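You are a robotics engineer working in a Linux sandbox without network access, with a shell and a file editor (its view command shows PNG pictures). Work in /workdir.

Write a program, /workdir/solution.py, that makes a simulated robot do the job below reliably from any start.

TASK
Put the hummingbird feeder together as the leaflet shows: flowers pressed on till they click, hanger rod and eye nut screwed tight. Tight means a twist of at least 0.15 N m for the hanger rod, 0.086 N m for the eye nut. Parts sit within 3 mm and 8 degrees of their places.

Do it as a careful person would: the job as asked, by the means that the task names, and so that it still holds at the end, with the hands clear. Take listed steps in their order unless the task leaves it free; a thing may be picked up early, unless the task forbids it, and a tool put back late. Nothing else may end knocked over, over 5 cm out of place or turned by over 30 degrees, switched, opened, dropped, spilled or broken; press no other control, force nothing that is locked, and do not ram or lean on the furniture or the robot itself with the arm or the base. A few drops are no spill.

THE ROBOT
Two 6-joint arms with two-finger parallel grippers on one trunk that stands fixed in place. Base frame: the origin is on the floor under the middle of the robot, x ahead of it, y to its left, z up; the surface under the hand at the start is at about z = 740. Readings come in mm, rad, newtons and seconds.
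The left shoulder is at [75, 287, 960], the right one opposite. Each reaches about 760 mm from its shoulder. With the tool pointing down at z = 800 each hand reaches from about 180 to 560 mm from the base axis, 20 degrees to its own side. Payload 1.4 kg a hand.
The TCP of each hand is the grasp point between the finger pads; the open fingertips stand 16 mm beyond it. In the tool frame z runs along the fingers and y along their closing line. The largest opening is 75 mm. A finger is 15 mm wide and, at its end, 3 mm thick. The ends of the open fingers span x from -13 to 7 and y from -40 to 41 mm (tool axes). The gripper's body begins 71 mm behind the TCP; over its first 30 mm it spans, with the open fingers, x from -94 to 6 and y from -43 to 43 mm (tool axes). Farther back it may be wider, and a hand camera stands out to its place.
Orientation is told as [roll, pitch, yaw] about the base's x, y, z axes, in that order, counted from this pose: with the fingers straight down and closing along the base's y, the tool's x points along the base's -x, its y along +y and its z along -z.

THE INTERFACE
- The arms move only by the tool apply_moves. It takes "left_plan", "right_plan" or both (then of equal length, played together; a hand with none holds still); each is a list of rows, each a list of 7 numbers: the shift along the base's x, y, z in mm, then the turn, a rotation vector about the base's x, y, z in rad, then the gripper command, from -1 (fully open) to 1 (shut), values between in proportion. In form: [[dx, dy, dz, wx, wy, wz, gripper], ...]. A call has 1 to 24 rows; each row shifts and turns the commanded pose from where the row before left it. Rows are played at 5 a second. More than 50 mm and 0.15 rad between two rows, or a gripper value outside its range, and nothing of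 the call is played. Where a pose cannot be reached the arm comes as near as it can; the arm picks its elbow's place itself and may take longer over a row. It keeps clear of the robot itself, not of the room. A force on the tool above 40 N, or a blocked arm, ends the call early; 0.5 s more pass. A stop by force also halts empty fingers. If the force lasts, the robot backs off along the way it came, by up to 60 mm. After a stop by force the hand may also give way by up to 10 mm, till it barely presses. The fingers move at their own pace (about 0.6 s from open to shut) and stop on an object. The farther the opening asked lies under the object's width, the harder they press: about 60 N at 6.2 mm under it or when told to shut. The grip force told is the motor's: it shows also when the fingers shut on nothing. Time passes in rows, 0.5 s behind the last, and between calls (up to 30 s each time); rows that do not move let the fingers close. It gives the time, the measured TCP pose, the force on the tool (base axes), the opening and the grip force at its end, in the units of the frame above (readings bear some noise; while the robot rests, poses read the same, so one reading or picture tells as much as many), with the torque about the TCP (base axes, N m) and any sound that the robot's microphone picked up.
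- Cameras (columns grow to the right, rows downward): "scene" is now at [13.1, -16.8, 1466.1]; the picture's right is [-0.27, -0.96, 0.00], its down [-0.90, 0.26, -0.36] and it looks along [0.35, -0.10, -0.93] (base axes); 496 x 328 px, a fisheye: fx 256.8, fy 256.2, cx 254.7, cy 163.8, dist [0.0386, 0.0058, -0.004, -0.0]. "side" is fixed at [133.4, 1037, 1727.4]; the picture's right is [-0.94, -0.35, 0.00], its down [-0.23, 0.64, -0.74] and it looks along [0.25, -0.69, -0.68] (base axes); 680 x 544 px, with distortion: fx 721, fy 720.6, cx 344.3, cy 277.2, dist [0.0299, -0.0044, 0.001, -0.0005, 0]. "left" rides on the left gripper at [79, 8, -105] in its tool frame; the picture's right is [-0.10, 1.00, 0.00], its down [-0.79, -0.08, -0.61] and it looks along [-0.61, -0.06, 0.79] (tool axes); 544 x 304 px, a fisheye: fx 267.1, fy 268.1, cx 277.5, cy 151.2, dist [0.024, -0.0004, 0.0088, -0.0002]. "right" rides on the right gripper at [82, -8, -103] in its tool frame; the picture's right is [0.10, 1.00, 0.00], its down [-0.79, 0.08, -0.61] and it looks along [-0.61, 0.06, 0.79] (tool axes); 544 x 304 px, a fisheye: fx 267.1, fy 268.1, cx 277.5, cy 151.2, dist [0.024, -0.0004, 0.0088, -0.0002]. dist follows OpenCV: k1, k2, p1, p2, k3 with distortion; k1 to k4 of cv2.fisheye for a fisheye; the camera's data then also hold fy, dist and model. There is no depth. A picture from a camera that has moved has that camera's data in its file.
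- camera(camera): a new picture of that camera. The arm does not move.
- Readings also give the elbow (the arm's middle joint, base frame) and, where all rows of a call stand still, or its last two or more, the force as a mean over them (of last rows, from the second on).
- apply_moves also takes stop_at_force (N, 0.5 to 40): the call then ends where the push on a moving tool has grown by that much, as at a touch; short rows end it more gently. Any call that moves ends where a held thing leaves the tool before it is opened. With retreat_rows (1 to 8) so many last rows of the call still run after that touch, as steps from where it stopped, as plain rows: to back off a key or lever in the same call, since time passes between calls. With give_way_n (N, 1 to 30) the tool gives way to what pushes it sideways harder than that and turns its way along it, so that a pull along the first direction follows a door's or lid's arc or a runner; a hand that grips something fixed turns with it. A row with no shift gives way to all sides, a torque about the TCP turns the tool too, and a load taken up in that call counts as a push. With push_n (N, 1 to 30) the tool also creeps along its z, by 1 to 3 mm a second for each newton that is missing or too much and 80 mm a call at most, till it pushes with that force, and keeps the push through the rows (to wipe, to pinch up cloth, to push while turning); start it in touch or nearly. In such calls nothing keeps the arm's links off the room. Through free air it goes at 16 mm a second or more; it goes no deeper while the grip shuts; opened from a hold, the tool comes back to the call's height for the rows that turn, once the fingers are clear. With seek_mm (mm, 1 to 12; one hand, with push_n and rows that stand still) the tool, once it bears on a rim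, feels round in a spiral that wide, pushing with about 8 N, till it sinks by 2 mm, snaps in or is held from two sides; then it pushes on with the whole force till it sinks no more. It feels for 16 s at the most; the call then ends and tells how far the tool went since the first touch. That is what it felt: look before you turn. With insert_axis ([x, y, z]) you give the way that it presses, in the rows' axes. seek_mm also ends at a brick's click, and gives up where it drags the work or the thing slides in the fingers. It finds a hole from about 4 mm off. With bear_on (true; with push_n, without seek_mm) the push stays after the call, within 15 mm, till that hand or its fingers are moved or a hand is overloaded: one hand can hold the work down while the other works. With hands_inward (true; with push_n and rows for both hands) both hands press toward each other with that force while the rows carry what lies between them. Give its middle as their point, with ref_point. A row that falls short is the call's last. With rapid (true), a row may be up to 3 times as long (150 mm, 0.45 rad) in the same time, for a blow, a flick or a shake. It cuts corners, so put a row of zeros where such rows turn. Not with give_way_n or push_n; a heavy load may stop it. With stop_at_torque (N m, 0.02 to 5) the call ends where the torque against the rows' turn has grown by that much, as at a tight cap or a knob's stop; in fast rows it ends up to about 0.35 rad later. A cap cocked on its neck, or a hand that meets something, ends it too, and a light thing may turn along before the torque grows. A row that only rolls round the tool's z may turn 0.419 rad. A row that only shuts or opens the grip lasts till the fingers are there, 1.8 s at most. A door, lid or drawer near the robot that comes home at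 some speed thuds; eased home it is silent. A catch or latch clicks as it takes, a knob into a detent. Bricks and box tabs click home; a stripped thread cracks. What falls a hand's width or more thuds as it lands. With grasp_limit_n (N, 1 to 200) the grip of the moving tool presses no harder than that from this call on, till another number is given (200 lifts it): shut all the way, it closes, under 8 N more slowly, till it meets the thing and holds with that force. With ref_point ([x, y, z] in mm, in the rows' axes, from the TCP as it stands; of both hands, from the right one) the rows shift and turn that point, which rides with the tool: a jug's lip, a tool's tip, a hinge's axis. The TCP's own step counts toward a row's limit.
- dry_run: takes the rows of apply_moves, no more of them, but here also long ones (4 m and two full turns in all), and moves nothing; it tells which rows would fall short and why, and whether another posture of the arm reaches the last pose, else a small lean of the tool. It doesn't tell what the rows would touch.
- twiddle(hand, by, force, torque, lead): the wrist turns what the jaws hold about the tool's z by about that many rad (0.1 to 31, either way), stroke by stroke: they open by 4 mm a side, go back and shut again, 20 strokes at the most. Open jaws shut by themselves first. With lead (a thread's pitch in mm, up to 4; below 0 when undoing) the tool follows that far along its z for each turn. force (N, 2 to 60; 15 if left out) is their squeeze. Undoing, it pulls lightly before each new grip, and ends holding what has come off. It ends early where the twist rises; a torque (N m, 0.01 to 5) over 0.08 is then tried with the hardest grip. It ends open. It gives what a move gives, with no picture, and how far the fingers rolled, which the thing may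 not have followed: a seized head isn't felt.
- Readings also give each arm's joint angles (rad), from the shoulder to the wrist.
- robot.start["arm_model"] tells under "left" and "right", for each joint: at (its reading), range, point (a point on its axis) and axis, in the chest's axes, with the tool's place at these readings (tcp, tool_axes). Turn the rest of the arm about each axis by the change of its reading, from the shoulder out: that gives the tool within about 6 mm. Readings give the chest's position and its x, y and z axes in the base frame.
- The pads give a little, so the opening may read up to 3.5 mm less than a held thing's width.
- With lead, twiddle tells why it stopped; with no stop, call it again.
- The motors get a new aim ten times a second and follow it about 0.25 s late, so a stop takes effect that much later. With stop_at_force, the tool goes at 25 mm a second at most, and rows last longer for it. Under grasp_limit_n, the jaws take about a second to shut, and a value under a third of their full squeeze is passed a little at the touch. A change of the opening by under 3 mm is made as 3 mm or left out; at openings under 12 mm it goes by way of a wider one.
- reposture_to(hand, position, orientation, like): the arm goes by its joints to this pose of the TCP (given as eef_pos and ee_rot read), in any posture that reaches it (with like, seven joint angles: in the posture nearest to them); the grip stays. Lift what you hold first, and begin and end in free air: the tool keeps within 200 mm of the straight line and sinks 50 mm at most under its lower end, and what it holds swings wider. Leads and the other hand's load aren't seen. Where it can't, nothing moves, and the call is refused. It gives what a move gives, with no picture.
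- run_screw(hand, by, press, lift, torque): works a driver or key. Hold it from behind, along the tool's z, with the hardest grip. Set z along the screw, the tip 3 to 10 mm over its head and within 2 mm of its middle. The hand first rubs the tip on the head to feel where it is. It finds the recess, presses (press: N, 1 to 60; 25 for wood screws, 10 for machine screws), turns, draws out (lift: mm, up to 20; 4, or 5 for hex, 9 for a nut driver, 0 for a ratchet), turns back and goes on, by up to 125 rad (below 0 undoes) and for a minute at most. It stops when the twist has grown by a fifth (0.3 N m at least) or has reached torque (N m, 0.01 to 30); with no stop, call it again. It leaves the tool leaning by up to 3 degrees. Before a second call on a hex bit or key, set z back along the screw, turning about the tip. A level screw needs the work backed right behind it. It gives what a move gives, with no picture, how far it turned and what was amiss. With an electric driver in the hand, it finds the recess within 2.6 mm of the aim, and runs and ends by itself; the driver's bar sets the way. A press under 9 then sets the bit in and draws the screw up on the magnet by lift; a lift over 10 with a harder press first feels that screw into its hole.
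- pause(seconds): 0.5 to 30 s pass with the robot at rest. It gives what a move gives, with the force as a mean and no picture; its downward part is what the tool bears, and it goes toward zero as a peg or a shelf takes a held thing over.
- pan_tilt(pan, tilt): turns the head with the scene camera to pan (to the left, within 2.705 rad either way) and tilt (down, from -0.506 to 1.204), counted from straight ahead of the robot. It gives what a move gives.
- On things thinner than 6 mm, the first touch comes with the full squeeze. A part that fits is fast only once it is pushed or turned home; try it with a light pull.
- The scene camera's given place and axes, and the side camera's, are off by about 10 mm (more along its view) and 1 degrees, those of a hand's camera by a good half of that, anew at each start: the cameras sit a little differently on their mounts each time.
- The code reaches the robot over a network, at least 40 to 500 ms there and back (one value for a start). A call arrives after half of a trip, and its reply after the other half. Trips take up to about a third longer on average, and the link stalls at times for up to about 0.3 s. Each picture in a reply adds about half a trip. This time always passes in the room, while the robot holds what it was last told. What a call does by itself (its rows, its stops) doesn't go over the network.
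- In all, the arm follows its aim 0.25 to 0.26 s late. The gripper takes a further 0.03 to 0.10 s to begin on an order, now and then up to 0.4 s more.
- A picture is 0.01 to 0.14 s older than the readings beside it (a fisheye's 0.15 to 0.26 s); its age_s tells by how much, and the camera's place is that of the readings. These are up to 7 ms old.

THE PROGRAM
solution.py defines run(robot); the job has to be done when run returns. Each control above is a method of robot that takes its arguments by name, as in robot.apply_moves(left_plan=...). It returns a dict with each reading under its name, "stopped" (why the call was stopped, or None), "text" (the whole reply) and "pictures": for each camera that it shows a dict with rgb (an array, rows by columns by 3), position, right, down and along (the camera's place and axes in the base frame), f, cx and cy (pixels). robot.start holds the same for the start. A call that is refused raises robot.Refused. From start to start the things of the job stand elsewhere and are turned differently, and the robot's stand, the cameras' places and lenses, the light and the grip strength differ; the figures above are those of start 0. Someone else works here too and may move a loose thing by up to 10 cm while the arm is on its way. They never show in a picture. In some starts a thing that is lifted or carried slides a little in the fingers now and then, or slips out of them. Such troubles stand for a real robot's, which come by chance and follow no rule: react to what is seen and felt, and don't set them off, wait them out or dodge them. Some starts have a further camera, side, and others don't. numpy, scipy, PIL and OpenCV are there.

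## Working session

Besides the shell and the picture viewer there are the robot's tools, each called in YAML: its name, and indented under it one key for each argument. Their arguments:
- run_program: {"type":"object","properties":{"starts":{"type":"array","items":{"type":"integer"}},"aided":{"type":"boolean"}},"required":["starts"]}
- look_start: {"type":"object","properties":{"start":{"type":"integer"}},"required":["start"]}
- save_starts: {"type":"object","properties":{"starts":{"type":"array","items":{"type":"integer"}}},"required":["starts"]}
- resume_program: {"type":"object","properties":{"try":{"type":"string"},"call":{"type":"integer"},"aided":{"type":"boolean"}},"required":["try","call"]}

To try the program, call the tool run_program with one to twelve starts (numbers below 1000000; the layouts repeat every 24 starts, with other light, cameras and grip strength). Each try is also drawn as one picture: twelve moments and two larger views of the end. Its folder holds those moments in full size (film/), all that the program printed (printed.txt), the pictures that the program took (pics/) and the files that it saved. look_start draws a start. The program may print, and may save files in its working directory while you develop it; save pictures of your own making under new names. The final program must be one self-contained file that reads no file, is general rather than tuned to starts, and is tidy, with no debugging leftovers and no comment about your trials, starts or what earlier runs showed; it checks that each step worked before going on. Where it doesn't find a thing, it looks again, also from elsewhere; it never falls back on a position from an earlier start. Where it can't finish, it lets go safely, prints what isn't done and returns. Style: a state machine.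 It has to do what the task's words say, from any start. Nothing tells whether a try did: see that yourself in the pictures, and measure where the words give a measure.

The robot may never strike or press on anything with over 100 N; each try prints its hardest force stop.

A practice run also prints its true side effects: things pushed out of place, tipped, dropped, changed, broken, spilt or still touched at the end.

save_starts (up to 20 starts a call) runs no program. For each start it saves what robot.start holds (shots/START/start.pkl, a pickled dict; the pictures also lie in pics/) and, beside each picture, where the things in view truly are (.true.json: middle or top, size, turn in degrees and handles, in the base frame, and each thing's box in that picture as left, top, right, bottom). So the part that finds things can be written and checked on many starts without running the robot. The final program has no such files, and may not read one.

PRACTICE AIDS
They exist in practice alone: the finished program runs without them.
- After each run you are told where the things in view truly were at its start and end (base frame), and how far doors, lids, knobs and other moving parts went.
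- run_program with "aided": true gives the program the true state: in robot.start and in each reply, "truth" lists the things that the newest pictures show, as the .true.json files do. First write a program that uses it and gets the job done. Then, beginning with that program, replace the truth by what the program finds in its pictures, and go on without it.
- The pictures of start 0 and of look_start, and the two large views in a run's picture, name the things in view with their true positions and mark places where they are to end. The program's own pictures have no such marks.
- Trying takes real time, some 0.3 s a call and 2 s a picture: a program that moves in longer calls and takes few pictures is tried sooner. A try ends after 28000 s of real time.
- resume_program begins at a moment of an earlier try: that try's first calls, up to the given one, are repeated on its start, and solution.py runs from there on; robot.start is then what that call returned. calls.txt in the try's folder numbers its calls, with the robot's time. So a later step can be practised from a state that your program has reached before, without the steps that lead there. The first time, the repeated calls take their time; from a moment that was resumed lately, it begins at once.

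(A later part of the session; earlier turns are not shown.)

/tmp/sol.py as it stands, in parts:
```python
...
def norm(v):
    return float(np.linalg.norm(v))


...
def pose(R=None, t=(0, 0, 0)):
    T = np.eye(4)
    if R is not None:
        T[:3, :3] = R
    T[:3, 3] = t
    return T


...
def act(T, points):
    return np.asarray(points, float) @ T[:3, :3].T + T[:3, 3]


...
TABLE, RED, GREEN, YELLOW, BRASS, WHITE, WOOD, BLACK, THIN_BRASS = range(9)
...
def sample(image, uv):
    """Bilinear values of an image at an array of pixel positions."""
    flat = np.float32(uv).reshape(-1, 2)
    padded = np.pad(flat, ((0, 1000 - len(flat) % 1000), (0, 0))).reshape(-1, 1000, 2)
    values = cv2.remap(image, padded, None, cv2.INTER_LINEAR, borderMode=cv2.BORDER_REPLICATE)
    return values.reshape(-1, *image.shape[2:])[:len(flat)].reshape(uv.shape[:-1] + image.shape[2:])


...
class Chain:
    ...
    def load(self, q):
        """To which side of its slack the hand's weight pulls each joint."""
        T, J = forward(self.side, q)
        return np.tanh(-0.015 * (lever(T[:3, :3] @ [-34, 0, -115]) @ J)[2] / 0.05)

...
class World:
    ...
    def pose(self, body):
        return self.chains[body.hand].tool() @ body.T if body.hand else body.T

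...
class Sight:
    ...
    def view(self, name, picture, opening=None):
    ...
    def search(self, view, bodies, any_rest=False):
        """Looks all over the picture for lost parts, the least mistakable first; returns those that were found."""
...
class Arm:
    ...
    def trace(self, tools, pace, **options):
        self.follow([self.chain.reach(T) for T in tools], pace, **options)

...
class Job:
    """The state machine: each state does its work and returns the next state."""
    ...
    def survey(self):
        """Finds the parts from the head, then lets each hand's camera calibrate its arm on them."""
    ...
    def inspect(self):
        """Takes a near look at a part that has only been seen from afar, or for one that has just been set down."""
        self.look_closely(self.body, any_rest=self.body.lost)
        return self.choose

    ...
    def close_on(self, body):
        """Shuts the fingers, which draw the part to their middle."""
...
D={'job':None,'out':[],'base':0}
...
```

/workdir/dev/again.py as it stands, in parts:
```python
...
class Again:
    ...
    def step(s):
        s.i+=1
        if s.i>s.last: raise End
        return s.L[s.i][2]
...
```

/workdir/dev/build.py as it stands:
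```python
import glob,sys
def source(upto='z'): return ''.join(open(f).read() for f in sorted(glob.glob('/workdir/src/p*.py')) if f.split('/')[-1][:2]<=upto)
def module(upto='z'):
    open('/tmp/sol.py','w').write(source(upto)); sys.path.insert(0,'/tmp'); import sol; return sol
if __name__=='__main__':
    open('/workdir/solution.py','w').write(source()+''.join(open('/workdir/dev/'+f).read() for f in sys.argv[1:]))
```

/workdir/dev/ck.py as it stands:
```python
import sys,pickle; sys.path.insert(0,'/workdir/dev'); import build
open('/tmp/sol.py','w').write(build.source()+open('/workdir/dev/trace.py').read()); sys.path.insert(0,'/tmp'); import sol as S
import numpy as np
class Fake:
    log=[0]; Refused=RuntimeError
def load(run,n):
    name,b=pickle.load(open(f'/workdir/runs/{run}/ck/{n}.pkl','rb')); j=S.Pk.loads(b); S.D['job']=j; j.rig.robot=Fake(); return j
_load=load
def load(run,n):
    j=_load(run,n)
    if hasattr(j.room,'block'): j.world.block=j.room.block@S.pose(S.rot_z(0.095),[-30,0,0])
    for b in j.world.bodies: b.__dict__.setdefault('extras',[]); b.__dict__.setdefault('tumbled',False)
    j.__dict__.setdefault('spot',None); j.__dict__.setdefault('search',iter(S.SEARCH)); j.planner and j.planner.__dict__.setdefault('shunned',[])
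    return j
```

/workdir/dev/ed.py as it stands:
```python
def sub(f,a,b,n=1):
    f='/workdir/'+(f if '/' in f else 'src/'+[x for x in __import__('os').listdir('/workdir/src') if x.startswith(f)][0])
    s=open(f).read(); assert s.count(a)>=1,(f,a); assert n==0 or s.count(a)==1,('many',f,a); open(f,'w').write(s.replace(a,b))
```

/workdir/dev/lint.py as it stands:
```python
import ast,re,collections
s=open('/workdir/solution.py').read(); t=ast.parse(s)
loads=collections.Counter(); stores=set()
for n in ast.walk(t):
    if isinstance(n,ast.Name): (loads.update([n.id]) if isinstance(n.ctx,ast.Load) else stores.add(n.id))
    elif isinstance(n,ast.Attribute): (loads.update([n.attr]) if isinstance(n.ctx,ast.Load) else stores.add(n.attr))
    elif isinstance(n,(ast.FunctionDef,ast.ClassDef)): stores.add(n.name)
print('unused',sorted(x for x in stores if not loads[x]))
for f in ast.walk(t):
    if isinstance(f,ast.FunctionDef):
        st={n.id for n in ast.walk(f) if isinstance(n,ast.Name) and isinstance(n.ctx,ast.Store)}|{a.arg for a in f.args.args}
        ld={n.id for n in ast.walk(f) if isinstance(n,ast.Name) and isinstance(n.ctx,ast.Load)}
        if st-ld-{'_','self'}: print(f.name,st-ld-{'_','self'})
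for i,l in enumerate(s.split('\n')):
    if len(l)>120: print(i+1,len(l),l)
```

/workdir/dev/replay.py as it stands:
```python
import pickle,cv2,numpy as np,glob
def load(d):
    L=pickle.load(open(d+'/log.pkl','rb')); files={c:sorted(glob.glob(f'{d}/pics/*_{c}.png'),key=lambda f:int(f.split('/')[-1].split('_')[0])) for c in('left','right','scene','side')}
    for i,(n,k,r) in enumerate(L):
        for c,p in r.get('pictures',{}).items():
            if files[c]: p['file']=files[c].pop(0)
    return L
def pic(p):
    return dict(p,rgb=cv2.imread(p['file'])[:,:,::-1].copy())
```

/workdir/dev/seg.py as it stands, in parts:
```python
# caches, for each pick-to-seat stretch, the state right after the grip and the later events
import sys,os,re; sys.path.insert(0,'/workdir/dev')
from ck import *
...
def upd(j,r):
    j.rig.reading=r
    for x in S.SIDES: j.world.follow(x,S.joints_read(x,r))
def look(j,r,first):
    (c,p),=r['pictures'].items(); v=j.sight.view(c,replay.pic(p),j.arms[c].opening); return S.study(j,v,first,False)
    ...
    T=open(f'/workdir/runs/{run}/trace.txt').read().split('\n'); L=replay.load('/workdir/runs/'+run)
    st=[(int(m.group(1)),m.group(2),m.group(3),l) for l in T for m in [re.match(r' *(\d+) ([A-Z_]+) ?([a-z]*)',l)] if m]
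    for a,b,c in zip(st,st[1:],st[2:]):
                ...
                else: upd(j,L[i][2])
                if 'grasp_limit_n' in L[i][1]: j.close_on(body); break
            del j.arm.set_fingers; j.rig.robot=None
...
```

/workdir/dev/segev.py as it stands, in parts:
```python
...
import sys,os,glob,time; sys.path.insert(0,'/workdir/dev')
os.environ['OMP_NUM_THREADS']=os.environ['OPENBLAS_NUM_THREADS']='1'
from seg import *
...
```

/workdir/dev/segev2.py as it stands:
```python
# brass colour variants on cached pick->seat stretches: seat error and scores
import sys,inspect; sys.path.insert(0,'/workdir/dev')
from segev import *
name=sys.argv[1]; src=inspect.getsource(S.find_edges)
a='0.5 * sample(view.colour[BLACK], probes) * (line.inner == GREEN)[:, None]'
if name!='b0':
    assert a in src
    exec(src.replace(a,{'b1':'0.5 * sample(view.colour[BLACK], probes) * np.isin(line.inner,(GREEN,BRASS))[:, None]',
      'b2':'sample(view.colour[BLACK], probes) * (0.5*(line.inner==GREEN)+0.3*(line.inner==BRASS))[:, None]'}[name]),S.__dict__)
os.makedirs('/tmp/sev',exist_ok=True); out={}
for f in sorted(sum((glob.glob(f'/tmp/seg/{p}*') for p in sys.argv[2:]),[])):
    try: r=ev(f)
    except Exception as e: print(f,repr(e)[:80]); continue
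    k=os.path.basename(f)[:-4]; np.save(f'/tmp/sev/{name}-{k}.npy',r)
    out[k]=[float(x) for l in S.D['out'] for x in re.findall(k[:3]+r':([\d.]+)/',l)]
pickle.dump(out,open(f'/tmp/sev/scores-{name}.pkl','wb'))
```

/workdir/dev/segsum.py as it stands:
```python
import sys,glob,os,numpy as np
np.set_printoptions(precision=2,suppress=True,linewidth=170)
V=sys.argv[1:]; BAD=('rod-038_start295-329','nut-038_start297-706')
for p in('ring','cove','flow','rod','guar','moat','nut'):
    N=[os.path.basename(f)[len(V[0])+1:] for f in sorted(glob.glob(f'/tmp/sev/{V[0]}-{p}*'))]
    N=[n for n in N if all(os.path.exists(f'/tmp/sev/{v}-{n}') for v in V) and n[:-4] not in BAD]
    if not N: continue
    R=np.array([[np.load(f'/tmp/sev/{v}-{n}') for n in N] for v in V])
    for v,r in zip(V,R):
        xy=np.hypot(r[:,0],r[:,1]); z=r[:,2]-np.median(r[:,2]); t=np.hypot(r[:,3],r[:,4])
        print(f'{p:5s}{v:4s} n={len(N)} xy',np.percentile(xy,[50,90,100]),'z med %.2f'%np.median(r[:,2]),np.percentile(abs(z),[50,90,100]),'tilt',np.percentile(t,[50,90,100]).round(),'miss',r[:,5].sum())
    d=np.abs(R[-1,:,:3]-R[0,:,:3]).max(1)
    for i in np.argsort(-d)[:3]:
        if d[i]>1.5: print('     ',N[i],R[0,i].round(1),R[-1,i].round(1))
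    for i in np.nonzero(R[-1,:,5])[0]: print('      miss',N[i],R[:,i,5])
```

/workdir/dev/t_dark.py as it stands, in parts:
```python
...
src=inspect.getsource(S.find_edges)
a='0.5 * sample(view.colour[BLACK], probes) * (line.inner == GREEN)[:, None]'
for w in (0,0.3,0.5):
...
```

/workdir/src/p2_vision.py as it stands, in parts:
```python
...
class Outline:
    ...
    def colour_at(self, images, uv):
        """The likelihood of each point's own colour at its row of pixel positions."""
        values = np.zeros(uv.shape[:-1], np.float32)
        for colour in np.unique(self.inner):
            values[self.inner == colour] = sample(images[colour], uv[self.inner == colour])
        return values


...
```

View /tmp/m.png

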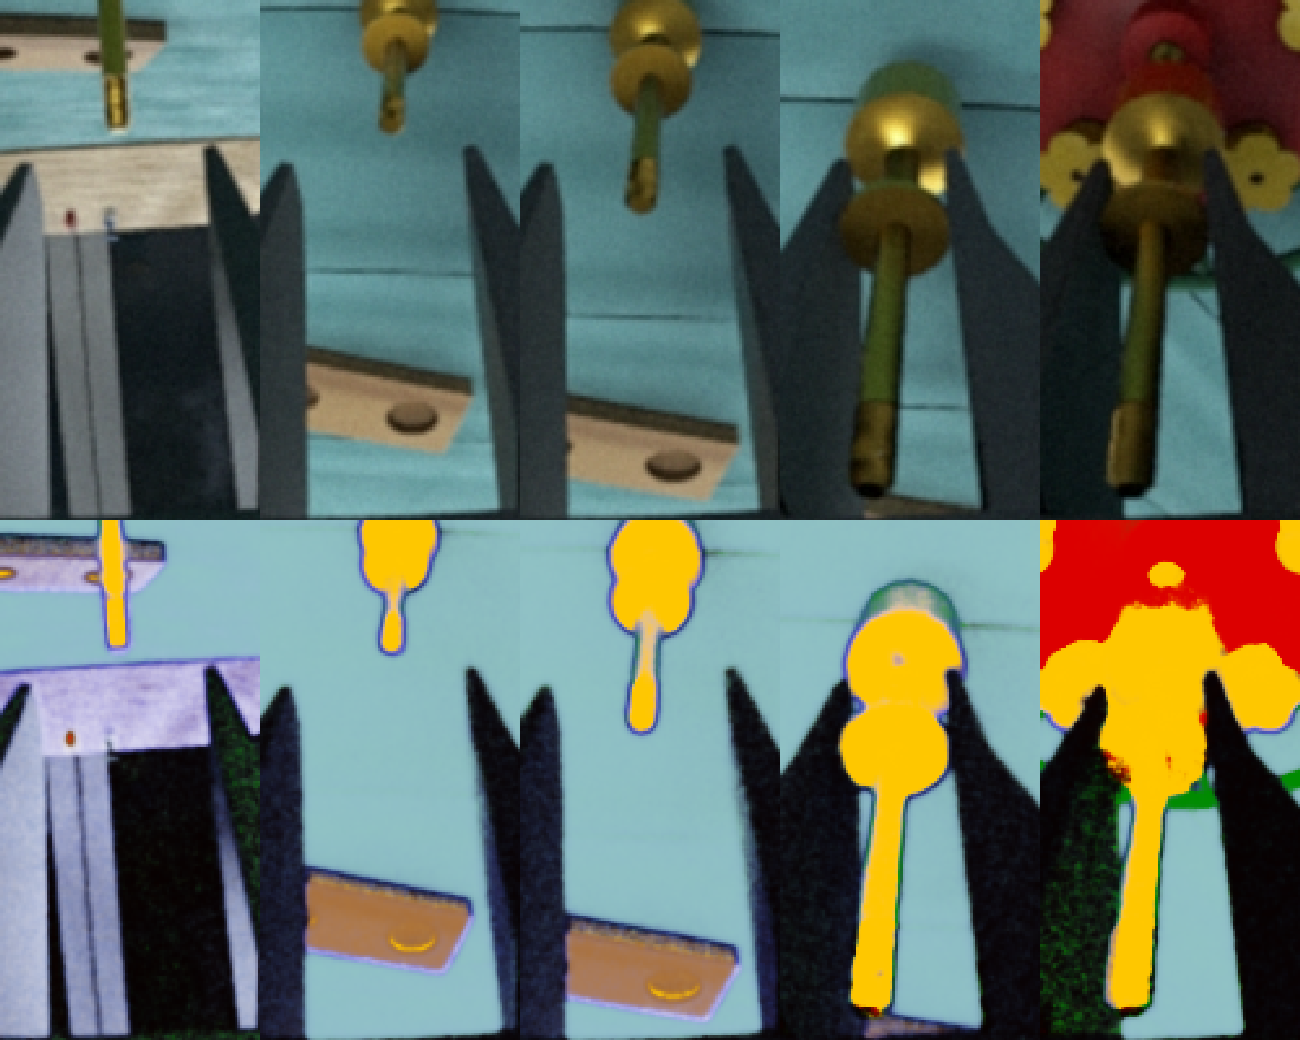

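```bash
cd /workdir && python - <<'E'
import glob,re
for f in sorted(glob.glob('runs/03[2-9]_start*/trace.txt')+glob.glob('runs/04*_start*/trace.txt')):
    st=''; prev=''
    for l in open(f):
        m=re.match(r' *\d+ ([A-Z_]+ \w*)',l)
        if m and 'TROUBLE' not in l: st=m[1]
        m=re.search(r'rod:([\d.]+)/(\d+)/([\d.]+)(X?)',l)
        ih=re.search(r'inhand (\[.*?\])',l)
        if m and float(m[1])<0.53 and 'rod' in st and 'REGRIP' not in st: print(f[5:-10],l.split()[0],st,m[0],prev,'->',ih and ih[1])
        if 'look' in l: prev=ih and ih[1]
E
```

```text
032_start33 535 LEAVE rod rod:0.51/144/1.3 None -> None
032_start82 461 LEAVE rod rod:0.46/133/1.5X None -> None
034_start267 381 INSPECT rod rod:0.19/202/1.0 None -> None
034_start267 389 INSPECT rod rod:0.16/176/1.6 None -> None
034_start267 397 INSPECT rod rod:0.15/178/1.4 None -> None
034_start267 405 INSPECT rod rod:0.15/173/1.7 None -> None
034_start278 548 LEAVE rod rod:0.51/115/0.9 None -> None
035_start13 612 INSPECT rod rod:0.13/170/1.2 None -> None
035_start22 614 PICK rod rod:0.49/53/1.5 None -> [-9.2 -0.2 26.1]
035_start22 617 SET_DOWN rod rod:0.35/62/3.6 [-9.2 -0.2 26.1] -> [-4.8 -0.2 18.8]
035_start7 607 INSPECT rod rod:0.12/171/1.9 None -> None
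036_start0 136 SET_DOWN rod rod:0.22/106/1.2 [60.1  0.2 64.9] -> None
036_start10 87 SET_DOWN rod rod:0.03/163/2.5 [-49.4   0.1  72.4] -> None
036_start10 1042 INSPECT rod rod:0.18/175/1.7 None -> None
036_start12 146 PICK rod rod:0.00/135/0.0X None -> None
036_start16 80 SET_DOWN rod rod:0.43/130/5.9 [-7.6 -0.1 19.6] -> None
036_start18 79 SET_DOWN rod rod:0.06/360/2.5 [-50.1   0.5  72.2] -> None
036_start21 81 SET_DOWN rod rod:0.21/169/1.6 [-5.8 -0.2 17.9] -> None
036_start4 481 INSPECT rod rod:0.20/178/1.6 None -> None
036_start4 488 PICK rod rod:0.29/147/3.0 None -> None
036_start4 513 SET_DOWN rod rod:0.11/283/1.4 [-7.5 -0.1 17.8] -> None
037_start0 132 SET_DOWN rod rod:0.18/196/3.0 [60.8  0.  64.7] -> None
037_start10 62 PICK rod rod:0.49/51/2.1 None -> None
037_start10 65 PICK rod rod:0.50/55/1.0X None -> None
037_start10 453 INSPECT rod rod:0.32/150/0.7 None -> None
037_start12 86 PICK rod rod:0.52/52/0.8 None -> None
037_start12 91 PICK rod rod:0.29/42/0.2X None -> None
037_start12 176 SET_DOWN rod rod:0.16/197/0.8 [60.5 -0.1 64.3] -> None
037_start21 83 SET_DOWN rod rod:0.09/233/3.8 [-6.2 -0.1 18.2] -> None
037_start21 469 INSPECT rod rod:0.28/152/1.3 None -> None
037_start4 416 PICK rod rod:0.16/205/2.8 None -> None
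038_start267 515 LEAVE rod rod:0.46/116/1.4X None -> None
038_start294 502 LEAVE rod rod:0.49/129/0.8X None -> None
038_start295 381 INSPECT rod rod:0.31/64/2.2X None -> None
038_start295 387 INSPECT rod rod:0.38/79/1.2X None -> None
038_start295 393 INSPECT rod rod:0.45/67/1.9X None -> None
038_start295 398 INSPECT rod rod:0.31/77/1.6X None -> None
038_start295 417 INSPECT rod rod:0.10/112/1.3X None -> None
038_start295 424 INSPECT rod rod:0.12/108/3.2X None -> None
038_start295 439 INSPECT rod rod:0.06/180/0.6X None -> None
038_start295 447 INSPECT rod rod:0.00/50/0.0X None -> None
038_start295 473 INSPECT rod rod:0.10/145/0.9X None -> None
038_start295 479 INSPECT rod rod:0.14/147/1.9X None -> None
038_start295 484 INSPECT rod rod:0.16/162/1.3X None -> None
038_start295 489 INSPECT rod rod:0.18/140/1.9X None -> None
038_start295 508 INSPECT rod rod:0.06/125/1.3X None -> None
041_start328 448 LEAVE rod rod:0.49/111/1.2X None -> None
042_start334 322 INSPECT rod rod:0.52/109/4.9 None -> None
045_start409 525 LEAVE rod rod:0.47/118/2.2X None -> None
045_start415 350 FIT rod rod:0.42/121/1.2X [-0.1  0.6 49.3] -> [-0.1  0.6 49.3]
045_start415 367 PICK rod rod:0.52/176/0.9 None -> None
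045_start415 375 PICK rod rod:0.48/141/1.7 None -> [-2.5 -0.6 53.4]
045_start415 378 FIT rod rod:0.34/136/2.4X [-2.5 -0.6 53.4] -> [-2.5 -0.6 53.5]
```

```bash
cd /workdir && cat > dev/t_dark2.py <<'E'
import sys,inspect,os,re,io,contextlib; sys.path.insert(0,'/workdir/dev')
os.environ['OMP_NUM_THREADS']=os.environ['OPENBLAS_NUM_THREADS']='1'
from seg import *
import glob,cv2; cv2.setNumThreads(1)
src=inspect.getsource(S.find_edges)
a='0.5 * sample(view.colour[BLACK], probes) * (line.inner == GREEN)[:, None]'
for arg in sys.argv[1:]:
    wb,wg=map(float,arg.split(','))
    exec(src.replace(a,f'sample(view.colour[BLACK], probes) * (0.5*(line.inner==GREEN)+{wb}*(line.inner==BRASS))[:, None]+sample(view.colour[GREEN], probes) * ({wg}*(line.inner==BRASS))[:, None]'),S.__dict__)
    out={}
    for d in sorted(glob.glob('/workdir/runs/04[125]_start*')+glob.glob('/workdir/runs/039_start*')):
        run=d.split('/')[-1]; T=open(d+'/trace.txt').read().split('\n'); L=replay.load(d)
        st=[(int(m[1]),m[2],m[3],l) for l in T for m in [re.match(r' *(\d+) ([A-Z_]+) ?([a-z]*)',l)] if m]
        for p,b,c in zip(st,st[1:],st[2:]):
            if p[1]!='PICK' or p[2] not in('rod','nut') or b[1] not in('FIT','SET_DOWN'): continue
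            j=load(run,p[0]); j.step=next(s for s in j.steps if not s.done); body=j.body=j.world.bodies[8 if p[2]=='rod' else 11]
            j.arm=j.arms[p[3].split()[4]]; j.arm.set_fingers=lambda *x:0; j.grasp=load(run,b[0]).grasp; S.D['job']=j; shut=False
            for i in range(p[0]+1,(c[0] if b[1]=='FIT' else b[0])+1):
                if L[i][0]=='camera':
                    seen=look(j,L[i][2],(body,) if i<=b[0] else (body,*j.step.guides)); f=[f for x,f in S.FITS if x is body]
                    if f and body.T is not None: out[run,i,p[2]]=(f[0].score,body in seen,j.world.pose(body)[:3,3],bool(body.hand))
                else: upd(j,L[i][2])
                if 'grasp_limit_n' in L[i][1]:
                    if shut: break
                    shut=True; j.close_on(body)
    pickle.dump(out,open(f'/tmp/sev/dark-{arg}.pkl','wb'))
E
(timeout 560 python dev/t_dark2.py 0,0 0.3,0 & timeout 560 python dev/t_dark2.py 0.3,0.3 0.2,0.2; wait); python - <<'E'
import pickle,numpy as np
np.set_printoptions(precision=2,suppress=True,linewidth=170)
B=pickle.load(open('/tmp/sev/dark-0,0.pkl','rb'))
for p in('rod','nut'):
  for v in('0,0','0.3,0','0.2,0.2','0.3,0.3'):
    d=pickle.load(open(f'/tmp/sev/dark-{v}.pkl','rb')); K=[k for k in d if k[2]==p and k in B]
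    s=np.sort([d[k][0] for k in K]); dp=np.array([np.linalg.norm(d[k][2]-B[k][2]) for k in K])
    print(p,v,len(K),s[:9],'med %.2f'%np.median(s),'rej',[k[:2] for k in K if not d[k][1]],'shift',np.percentile(dp,[50,90,99,100]),K[dp.argmax()][:2])
E
```

```text
rod 0,0 587 [0.34 0.42 0.48 0.52 0.53 0.54 0.55 0.56 0.56] med 0.79 rej [('045_start415', 350), ('045_start415', 378)] shift [0. 0. 0. 0.] ('039_start295', 320)
rod 0.3,0 587 [0.43 0.53 0.54 0.54 0.56 0.56 0.57 0.57 0.58] med 0.79 rej [] shift [0.01 0.12 1.5  3.66] ('045_start415', 378)
rod 0.2,0.2 587 [0.54 0.54 0.6  0.6  0.64 0.64 0.64 0.65 0.65] med 0.82 rej [] shift [0.01 0.17 1.67 3.58] ('045_start415', 378)
rod 0.3,0.3 587 [0.53 0.54 0.6  0.61 0.64 0.64 0.65 0.65 0.65] med 0.83 rej [] shift [0.02 0.19 2.05 3.56] ('045_start415', 378)
nut 0,0 568 [0.01 0.29 0.33 0.53 0.54 0.56 0.59 0.59 0.6 ] med 0.77 rej [('039_start297', 645)] shift [0. 0. 0. 0.] ('039_start295', 575)
nut 0.3,0 568 [0.01 0.28 0.34 0.48 0.54 0.54 0.56 0.56 0.56] med 0.76 rej [('039_start297', 645)] shift [0.01 0.07 0.24 3.3 ] ('039_start313', 634)
nut 0.2,0.2 568 [0.01 0.29 0.33 0.5  0.54 0.57 0.57 0.58 0.58] med 0.78 rej [('039_start297', 645)] shift [0.02 0.1  0.4  3.32] ('039_start313', 634)
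nut 0.3,0.3 568 [0.01 0.28 0.33 0.47 0.51 0.52 0.53 0.54 0.55] med 0.76 rej [('039_start297', 645), ('045_start193', 680)] shift [0.03 0.13 0.5  3.32] ('039_start313', 634)
```

```bash
cd /workdir && python dev/seg.py $(ls runs | grep -E "^045_") | tail -3; python dev/segev2.py b0 rod-045 nut-045; python - <<'E'
import sys; sys.path.insert(0,'dev')
from ed import sub
sub('p2','''    shaded_green = 0.5 * sample(view.colour[BLACK], probes) * (line.inner == GREEN)[:, None]
    own = line.colour_at(view.colour, probes) + shaded_green
''','''    own = line.colour_at(view.colour, probes)
    for colour, guise, share in GUISES:
        own += share * sample(view.colour[guise], probes) * (line.inner == colour)[:, None]
''')
sub('p2','''    [[0.26, 0.33, -0.25], [0.12, 0.14, 0.4]]])
''','''    [[0.26, 0.33, -0.25], [0.12, 0.14, 0.4]]])
# What else counts in part for a colour at an edge: green turns black in shade, and brass mirrors what is round it.
GUISES = ((GREEN, BLACK, 0.5), (BRASS, BLACK, 0.2), (BRASS, GREEN, 0.2))
''')
E
grep -n "def colour_at" -A8 src/p2_vision.py; (python dev/segev.py src rod & python dev/segev.py src nut; wait); python dev/segsum.py b0 src; sed -n 184,273p src/p5_sight.py
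```

```text
199:    def colour_at(self, images, uv):
200-        """The likelihood of each point's own colour at its row of pixel positions."""
201-        values = np.zeros(uv.shape[:-1], np.float32)
202-        for colour in np.unique(self.inner):
203-            values[self.inner == colour] = sample(images[colour], uv[self.inner == colour])
204-        return values
205-
206-
207-def outline(view, shape, T, others, spacing):
rod  b0   n=88 xy [1.48 2.8  3.95] z med -2.34 [0.45 0.94 1.61] tilt [10. 17. 58.] miss 0.0
rod  src  n=88 xy [1.52 2.83 3.78] z med -2.35 [0.39 0.85 1.32] tilt [11. 17. 57.] miss 0.0
nut  b0   n=86 xy [1.25 1.87 2.73] z med -1.53 [0.33 0.91 2.8 ] tilt [ 10.  14. 106.] miss 0.0
nut  src  n=86 xy [1.23 1.81 2.69] z med -1.55 [0.36 0.88 2.67] tilt [ 10.  16. 105.] miss 0.0

    def seeds(self, view, camera, body):
        """Places on the table, within the arms' reach, that have this part's colour and size."""
        kind = body.kind
        height = 12 if kind.radius < 30 else min(20, 0.6 * kind.height)
        own, wood, ground = (table_map(view, camera, image, height) for image in (
            view.colour[kind.colour], view.colour[WOOD], view.colour[TABLE] + view.glare * (kind.colour != WHITE)))
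        patch = band(66, 96) if kind is RING else band(0, 0.9 * min(kind.radius, 13 if kind is NUT else 99))
        rim = band(1.2 * kind.radius + 4, 1.2 * kind.radius + 24)
        match = (mean_over(own, patch) - 0.6 * mean_over(own, rim)) * (mean_over(ground + wood, rim) > 0.35)
        if kind.colour in (YELLOW, BRASS):
            on_wood = mean_over(wood, band(12, 24))
            match *= (on_wood > 0.25) if body.socketed else (on_wood < 0.25) & (mean_over(wood, patch) < 0.12)
        match *= WITHIN_REACH
        peaks = (match > 0.12) & (match == cv2.dilate(match, np.uint8(band(0, max(22, kind.radius)))))
        return PLANE[peaks][np.argsort(-match[peaks])[:10]]

    def guess(self, view, camera, body, spot, rest, turn):
        """The score and pose of a part if it lies in this way at about this spot."""
        kind, eye = body.kind, inv(camera)
        tilt, height = kind.rests[rest]
        R = rot_z(turn) @ rot_x(tilt)
        core = R @ UP * 12
        T = eye @ pose(R, [spot[0] - core[0], spot[1] - core[1], TABLE_Z + height + 5 * body.socketed])
        H = self.world.camera_frame(view)[1][2]
        G = both(eye[:3, :3]) @ lever(-core) * [5, 5, 0.5 + math.sqrt(H @ self.world.P @ H), 0.01, 0.01, 0.2]
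        fit = self.fit(view, camera, body, T, G @ G.T)
        T = nudged(T, fit.step)
        covered, brightness = overlap(view, body.shape(), T, self.around(camera, body, T), kind)
        score = (fit.score * min(1, fit.count / 14) + covered) / 2
        if kind is FLOWER:
            score *= np.clip(1.15 + 2 * brightness, 0.75 if norm(T[:3, 3]) < 300 else 0.55, 1)
        seen = camera @ T
        R = rot_z(rotvec(seen[:3, :3] @ R.T)[2]) @ R
        return score, pose(R, [*seen[:2, 3], TABLE_Z + height + 5 * body.socketed]), rest

    def options(self, view, camera, body, any_rest):
        """The likely poses of a lost part in the picture, each with its score."""
        kind = body.kind
        body.turn_known = kind is NUT
        ways = [(rest, k * PI / 6) for rest in (range(len(kind.rests)) if any_rest else [body.rest])
                for k in range(12 if kind.on_side(rest) else 6 if kind is NUT else 1)]
        for spot in self.seeds(view, camera, body):
            near = norm(camera[:3, 3] - [*spot, TABLE_Z]) < 380
            disproved = not near and any(norm(spot - other) < 25 for other in self.disproved)
            if from_above(camera, spot) and not disproved and not self.taken(camera, spot, kind):
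                score, T, rest = max((self.guess(view, camera, body, spot, *way) for way in ways), key=lambda g: g[0])
                if score > (0.6 if kind is GUARD else 0.5 if near or kind.colour != BRASS else 0.33):
                    yield score, T, rest, kind

    def search(self, view, bodies, any_rest=False):
        """Looks all over the picture for lost parts, the least mistakable first; returns those that were found."""
        found = []
        for kinds in ((DISH,), (RING, COVER, GUARD, MOAT), (ROD,), (FLOWER, NUT)):
            camera = self.world.camera_frame(view)[0]
            wanted = {body.kind: body for body in bodies if body.kind in kinds}.values()
            options = [option for body in wanted for option in self.options(view, camera, body, any_rest)]
            for _, T, rest, kind in sorted(options, key=lambda option: -option[0]):
                body = next((b for b in bodies if b.kind is kind and b.lost), None)
                if body and not self.taken(camera, act(T, kind.middle)[:2], kind):
                    self.adopt(view, body, T, rest)
                    body.tumbled |= any_rest and len(kind.rests) > 1
                    found.append(body)
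        return found

    def adopt(self, view, body, T, rest):
        world = self.world
        world.place(body, T, 25 * RESTING + FIRM)
        body.rest, body.sure, body.turn_known = rest, False, body.kind is NUT
        if abs(T[2, 2]) < 0.5 or body.kind is NUT:
            world.blur(world.doubt([body], [0, 0, 0.3, 0.01, 0.01, 0.2]))
            world.blur(world.doubt([body], 0.1 * SPIN, axes=T[:3, :3]))
        seen, H = world.relative(world.camera_frame(view), world.body_frame(body))
        world.require(skew(unit(seen[:3, 3])) @ H[:3], np.zeros(3), norm(seen[:3, 3]) / view.focal[0])
        self.observe(view, body)

    def taken(self, camera, spot, kind):
        """Whether a known part stands at this spot or covers it in the picture; the block bears only the rod."""
        block = self.world.block
        if kind is not ROD and block is not None and BLOCK.distance(act(inv(block), np.r_[spot, TABLE_Z + 7])) < -4:
            return True
        sight_line = np.linspace([*spot, TABLE_Z + 12], camera[:3, 3], 200)
        for other in self.world.known():
            T = self.world.pose(other)
            gap = norm(act(T, other.kind.middle)[:2] - spot)
            if not other.hand and gap < max(22, 0.8 * min(kind.radius, other.kind.radius) + 0.5 * other.kind.radius):
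                return True
            if other.kind.colour in (kind.colour, BRASS) and other.kind.distance(act(inv(T), sight_line)).min() < 4:
                return True
        return False
```

```bash
cd /workdir && cat > dev/t_dark3.py <<'E'
import sys,os,re; sys.path.insert(0,'/workdir/dev')
os.environ['OMP_NUM_THREADS']=os.environ['OPENBLAS_NUM_THREADS']='1'
from again import *
cv2.setNumThreads(1)
v=sys.argv[1]
if v=='old': S.GUISES=S.GUISES[:1]
out={}; os.makedirs('/tmp/ag'+v,exist_ok=True); os.chdir('/tmp/ag'+v)
def snap(j): return [None if b.lost or b.T is None else (S.act(j.world.pose(b),b.kind.middle),j.world.pose(b)[:3,2],b.rest) for b in j.world.bodies]
for d in sorted(glob.glob('/workdir/runs/04[125]_start*')+glob.glob('/workdir/runs/039_start*')):
    run=d.split('/')[-1]; r=Again(run,0,80); r.start=r.L[0][2]; j=S.D['job']=S.Job(r); j.survey(); out[run,0]=snap(j)
for d in sorted(glob.glob('/workdir/runs/04[125]_start*')+glob.glob('/workdir/runs/03[79]_start*')):
    run=d.split('/')[-1]; L=replay.load(d); T=open(d+'/trace.txt').read().split('\n')
    for l in T:
        m=re.match(r' *(\d+) INSPECT (rod|nut)',l)
        if not m or not os.path.exists(f'{d}/ck/{m[1]}.pkl'): continue
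        n=int(m[1]); j=load(run,n); j.rig.robot=r=Again(run,n,n+40); i=next(i for i in range(n+1,len(L)) if L[i][0]=='camera'); side=L[i][1]['camera']
        if side=='scene': continue
        b=j.world.bodies[8 if m[2]=='rod' else 11]; j.arm=j.arms[side]; j.look(b,any_rest=b.lost); out[run,n]=snap(j)
pickle.dump(out,open(f'/tmp/sev/survey-{v}.pkl','wb'))
E
(timeout 570 python dev/t_dark3.py old & timeout 570 python dev/t_dark3.py new; wait); python - <<'E'
import pickle,numpy as np
np.set_printoptions(precision=1,suppress=True,linewidth=170)
A,B=(pickle.load(open(f'/tmp/sev/survey-{v}.pkl','rb')) for v in('old','new')); print(len(A))
for k in A:
    for i,(a,b) in enumerate(zip(A[k],B[k])):
        if (a is None)!=(b is None) or a and (np.linalg.norm(a[0]-b[0])>4 or a[1]@b[1]<0.95): print(k,i,a,b)
E
```

```text
80
('039_start315', 0) 4 (array([ 362.1, -415.1,  749.2]), array([-0.,  0.,  1.]), 0) (array([ 564.4, -401.4,  749.2]), array([ 0., -0.,  1.]), 0)
('039_start315', 0) 5 (array([ 564.4, -401.4,  749.2]), array([ 0., -0.,  1.]), 0) (array([ 362.2, -415.1,  749.2]), array([-0.,  0.,  1.]), 0)
('041_start347', 0) 3 (array([ 600.3, -293. ,  749.2]), array([-0., -0.,  1.]), 0) (array([ 500.6, -432.2,  749.2]), array([0., 0., 1.]), 0)
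('041_start347', 0) 4 (array([ 500.8, -432.1,  749.2]), array([0., 0., 1.]), 0) (array([ 555.7, -394.6,  749.1]), array([0., 0., 1.]), 0)
('041_start347', 0) 5 (array([ 555.9, -394.4,  749.1]), array([ 0., -0.,  1.]), 0) (array([ 600.2, -293.2,  749.2]), array([-0., -0.,  1.]), 0)
('041_start347', 0) 11 (array([778.5, 238.1, 747.6]), array([ 0.9,  0.4, -0.2]), 1) (array([774.7, 241.9, 747.6]), array([ 0.8,  0.5, -0.2]), 1)
('042_start332', 0) 5 (array([ 526.1, -457.4,  749.2]), array([0., 0., 1.]), 0) (array([ 644.3, -158.4,  749.1]), array([ 0., -0.,  1.]), 0)
('042_start332', 0) 6 (array([ 644.3, -158.4,  749.1]), array([ 0., -0.,  1.]), 0) (array([ 526.1, -457.4,  749.2]), array([0., 0., 1.]), 0)
('042_start334', 0) 3 (array([ 594.3, -115. ,  749.1]), array([0., 0., 1.]), 0) (array([ 545.8, -326.1,  749.1]), array([-0.,  0.,  1.]), 0)
('042_start334', 0) 4 (array([ 545.8, -326.2,  749.1]), array([-0.,  0.,  1.]), 0) (array([ 594.3, -114.9,  749.1]), array([0., 0., 1.]), 0)
('042_start340', 0) 11 (array([603.2, 396.3, 747.3]), array([-0.9, -0.4, -0.2]), 1) (array([627.8, 411.4, 747.5]), array([ 0.8,  0.6, -0.2]), 1)
('045_start135', 0) 11 (array([654.9, 413.4, 747.8]), array([ 0.6,  0.8, -0.2]), 1) (array([651.5, 383.6, 747.6]), array([ 0.2, -0.9, -0.2]), 1)
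('045_start142', 0) 5 (array([ 592.6, -108.1,  749.1]), array([0., 0., 1.]), 0) (array([ 347.7, -155.2,  749.1]), array([-0.,  0.,  1.]), 0)
('045_start142', 0) 6 (array([ 347.7, -155.2,  749.1]), array([-0.,  0.,  1.]), 0) (array([ 592.6, -108. ,  749.1]), array([0., 0., 1.]), 0)
```

```bash
cd /workdir && cp -r src bak/src_046 && python dev/build.py && python dev/lint.py && grep -c "DEV-ONLY" solution.py; md5sum solution.py
```

```text
unused ['_', '__init__']
0
691ae73699959c96b5921840a236f682  solution.py
```

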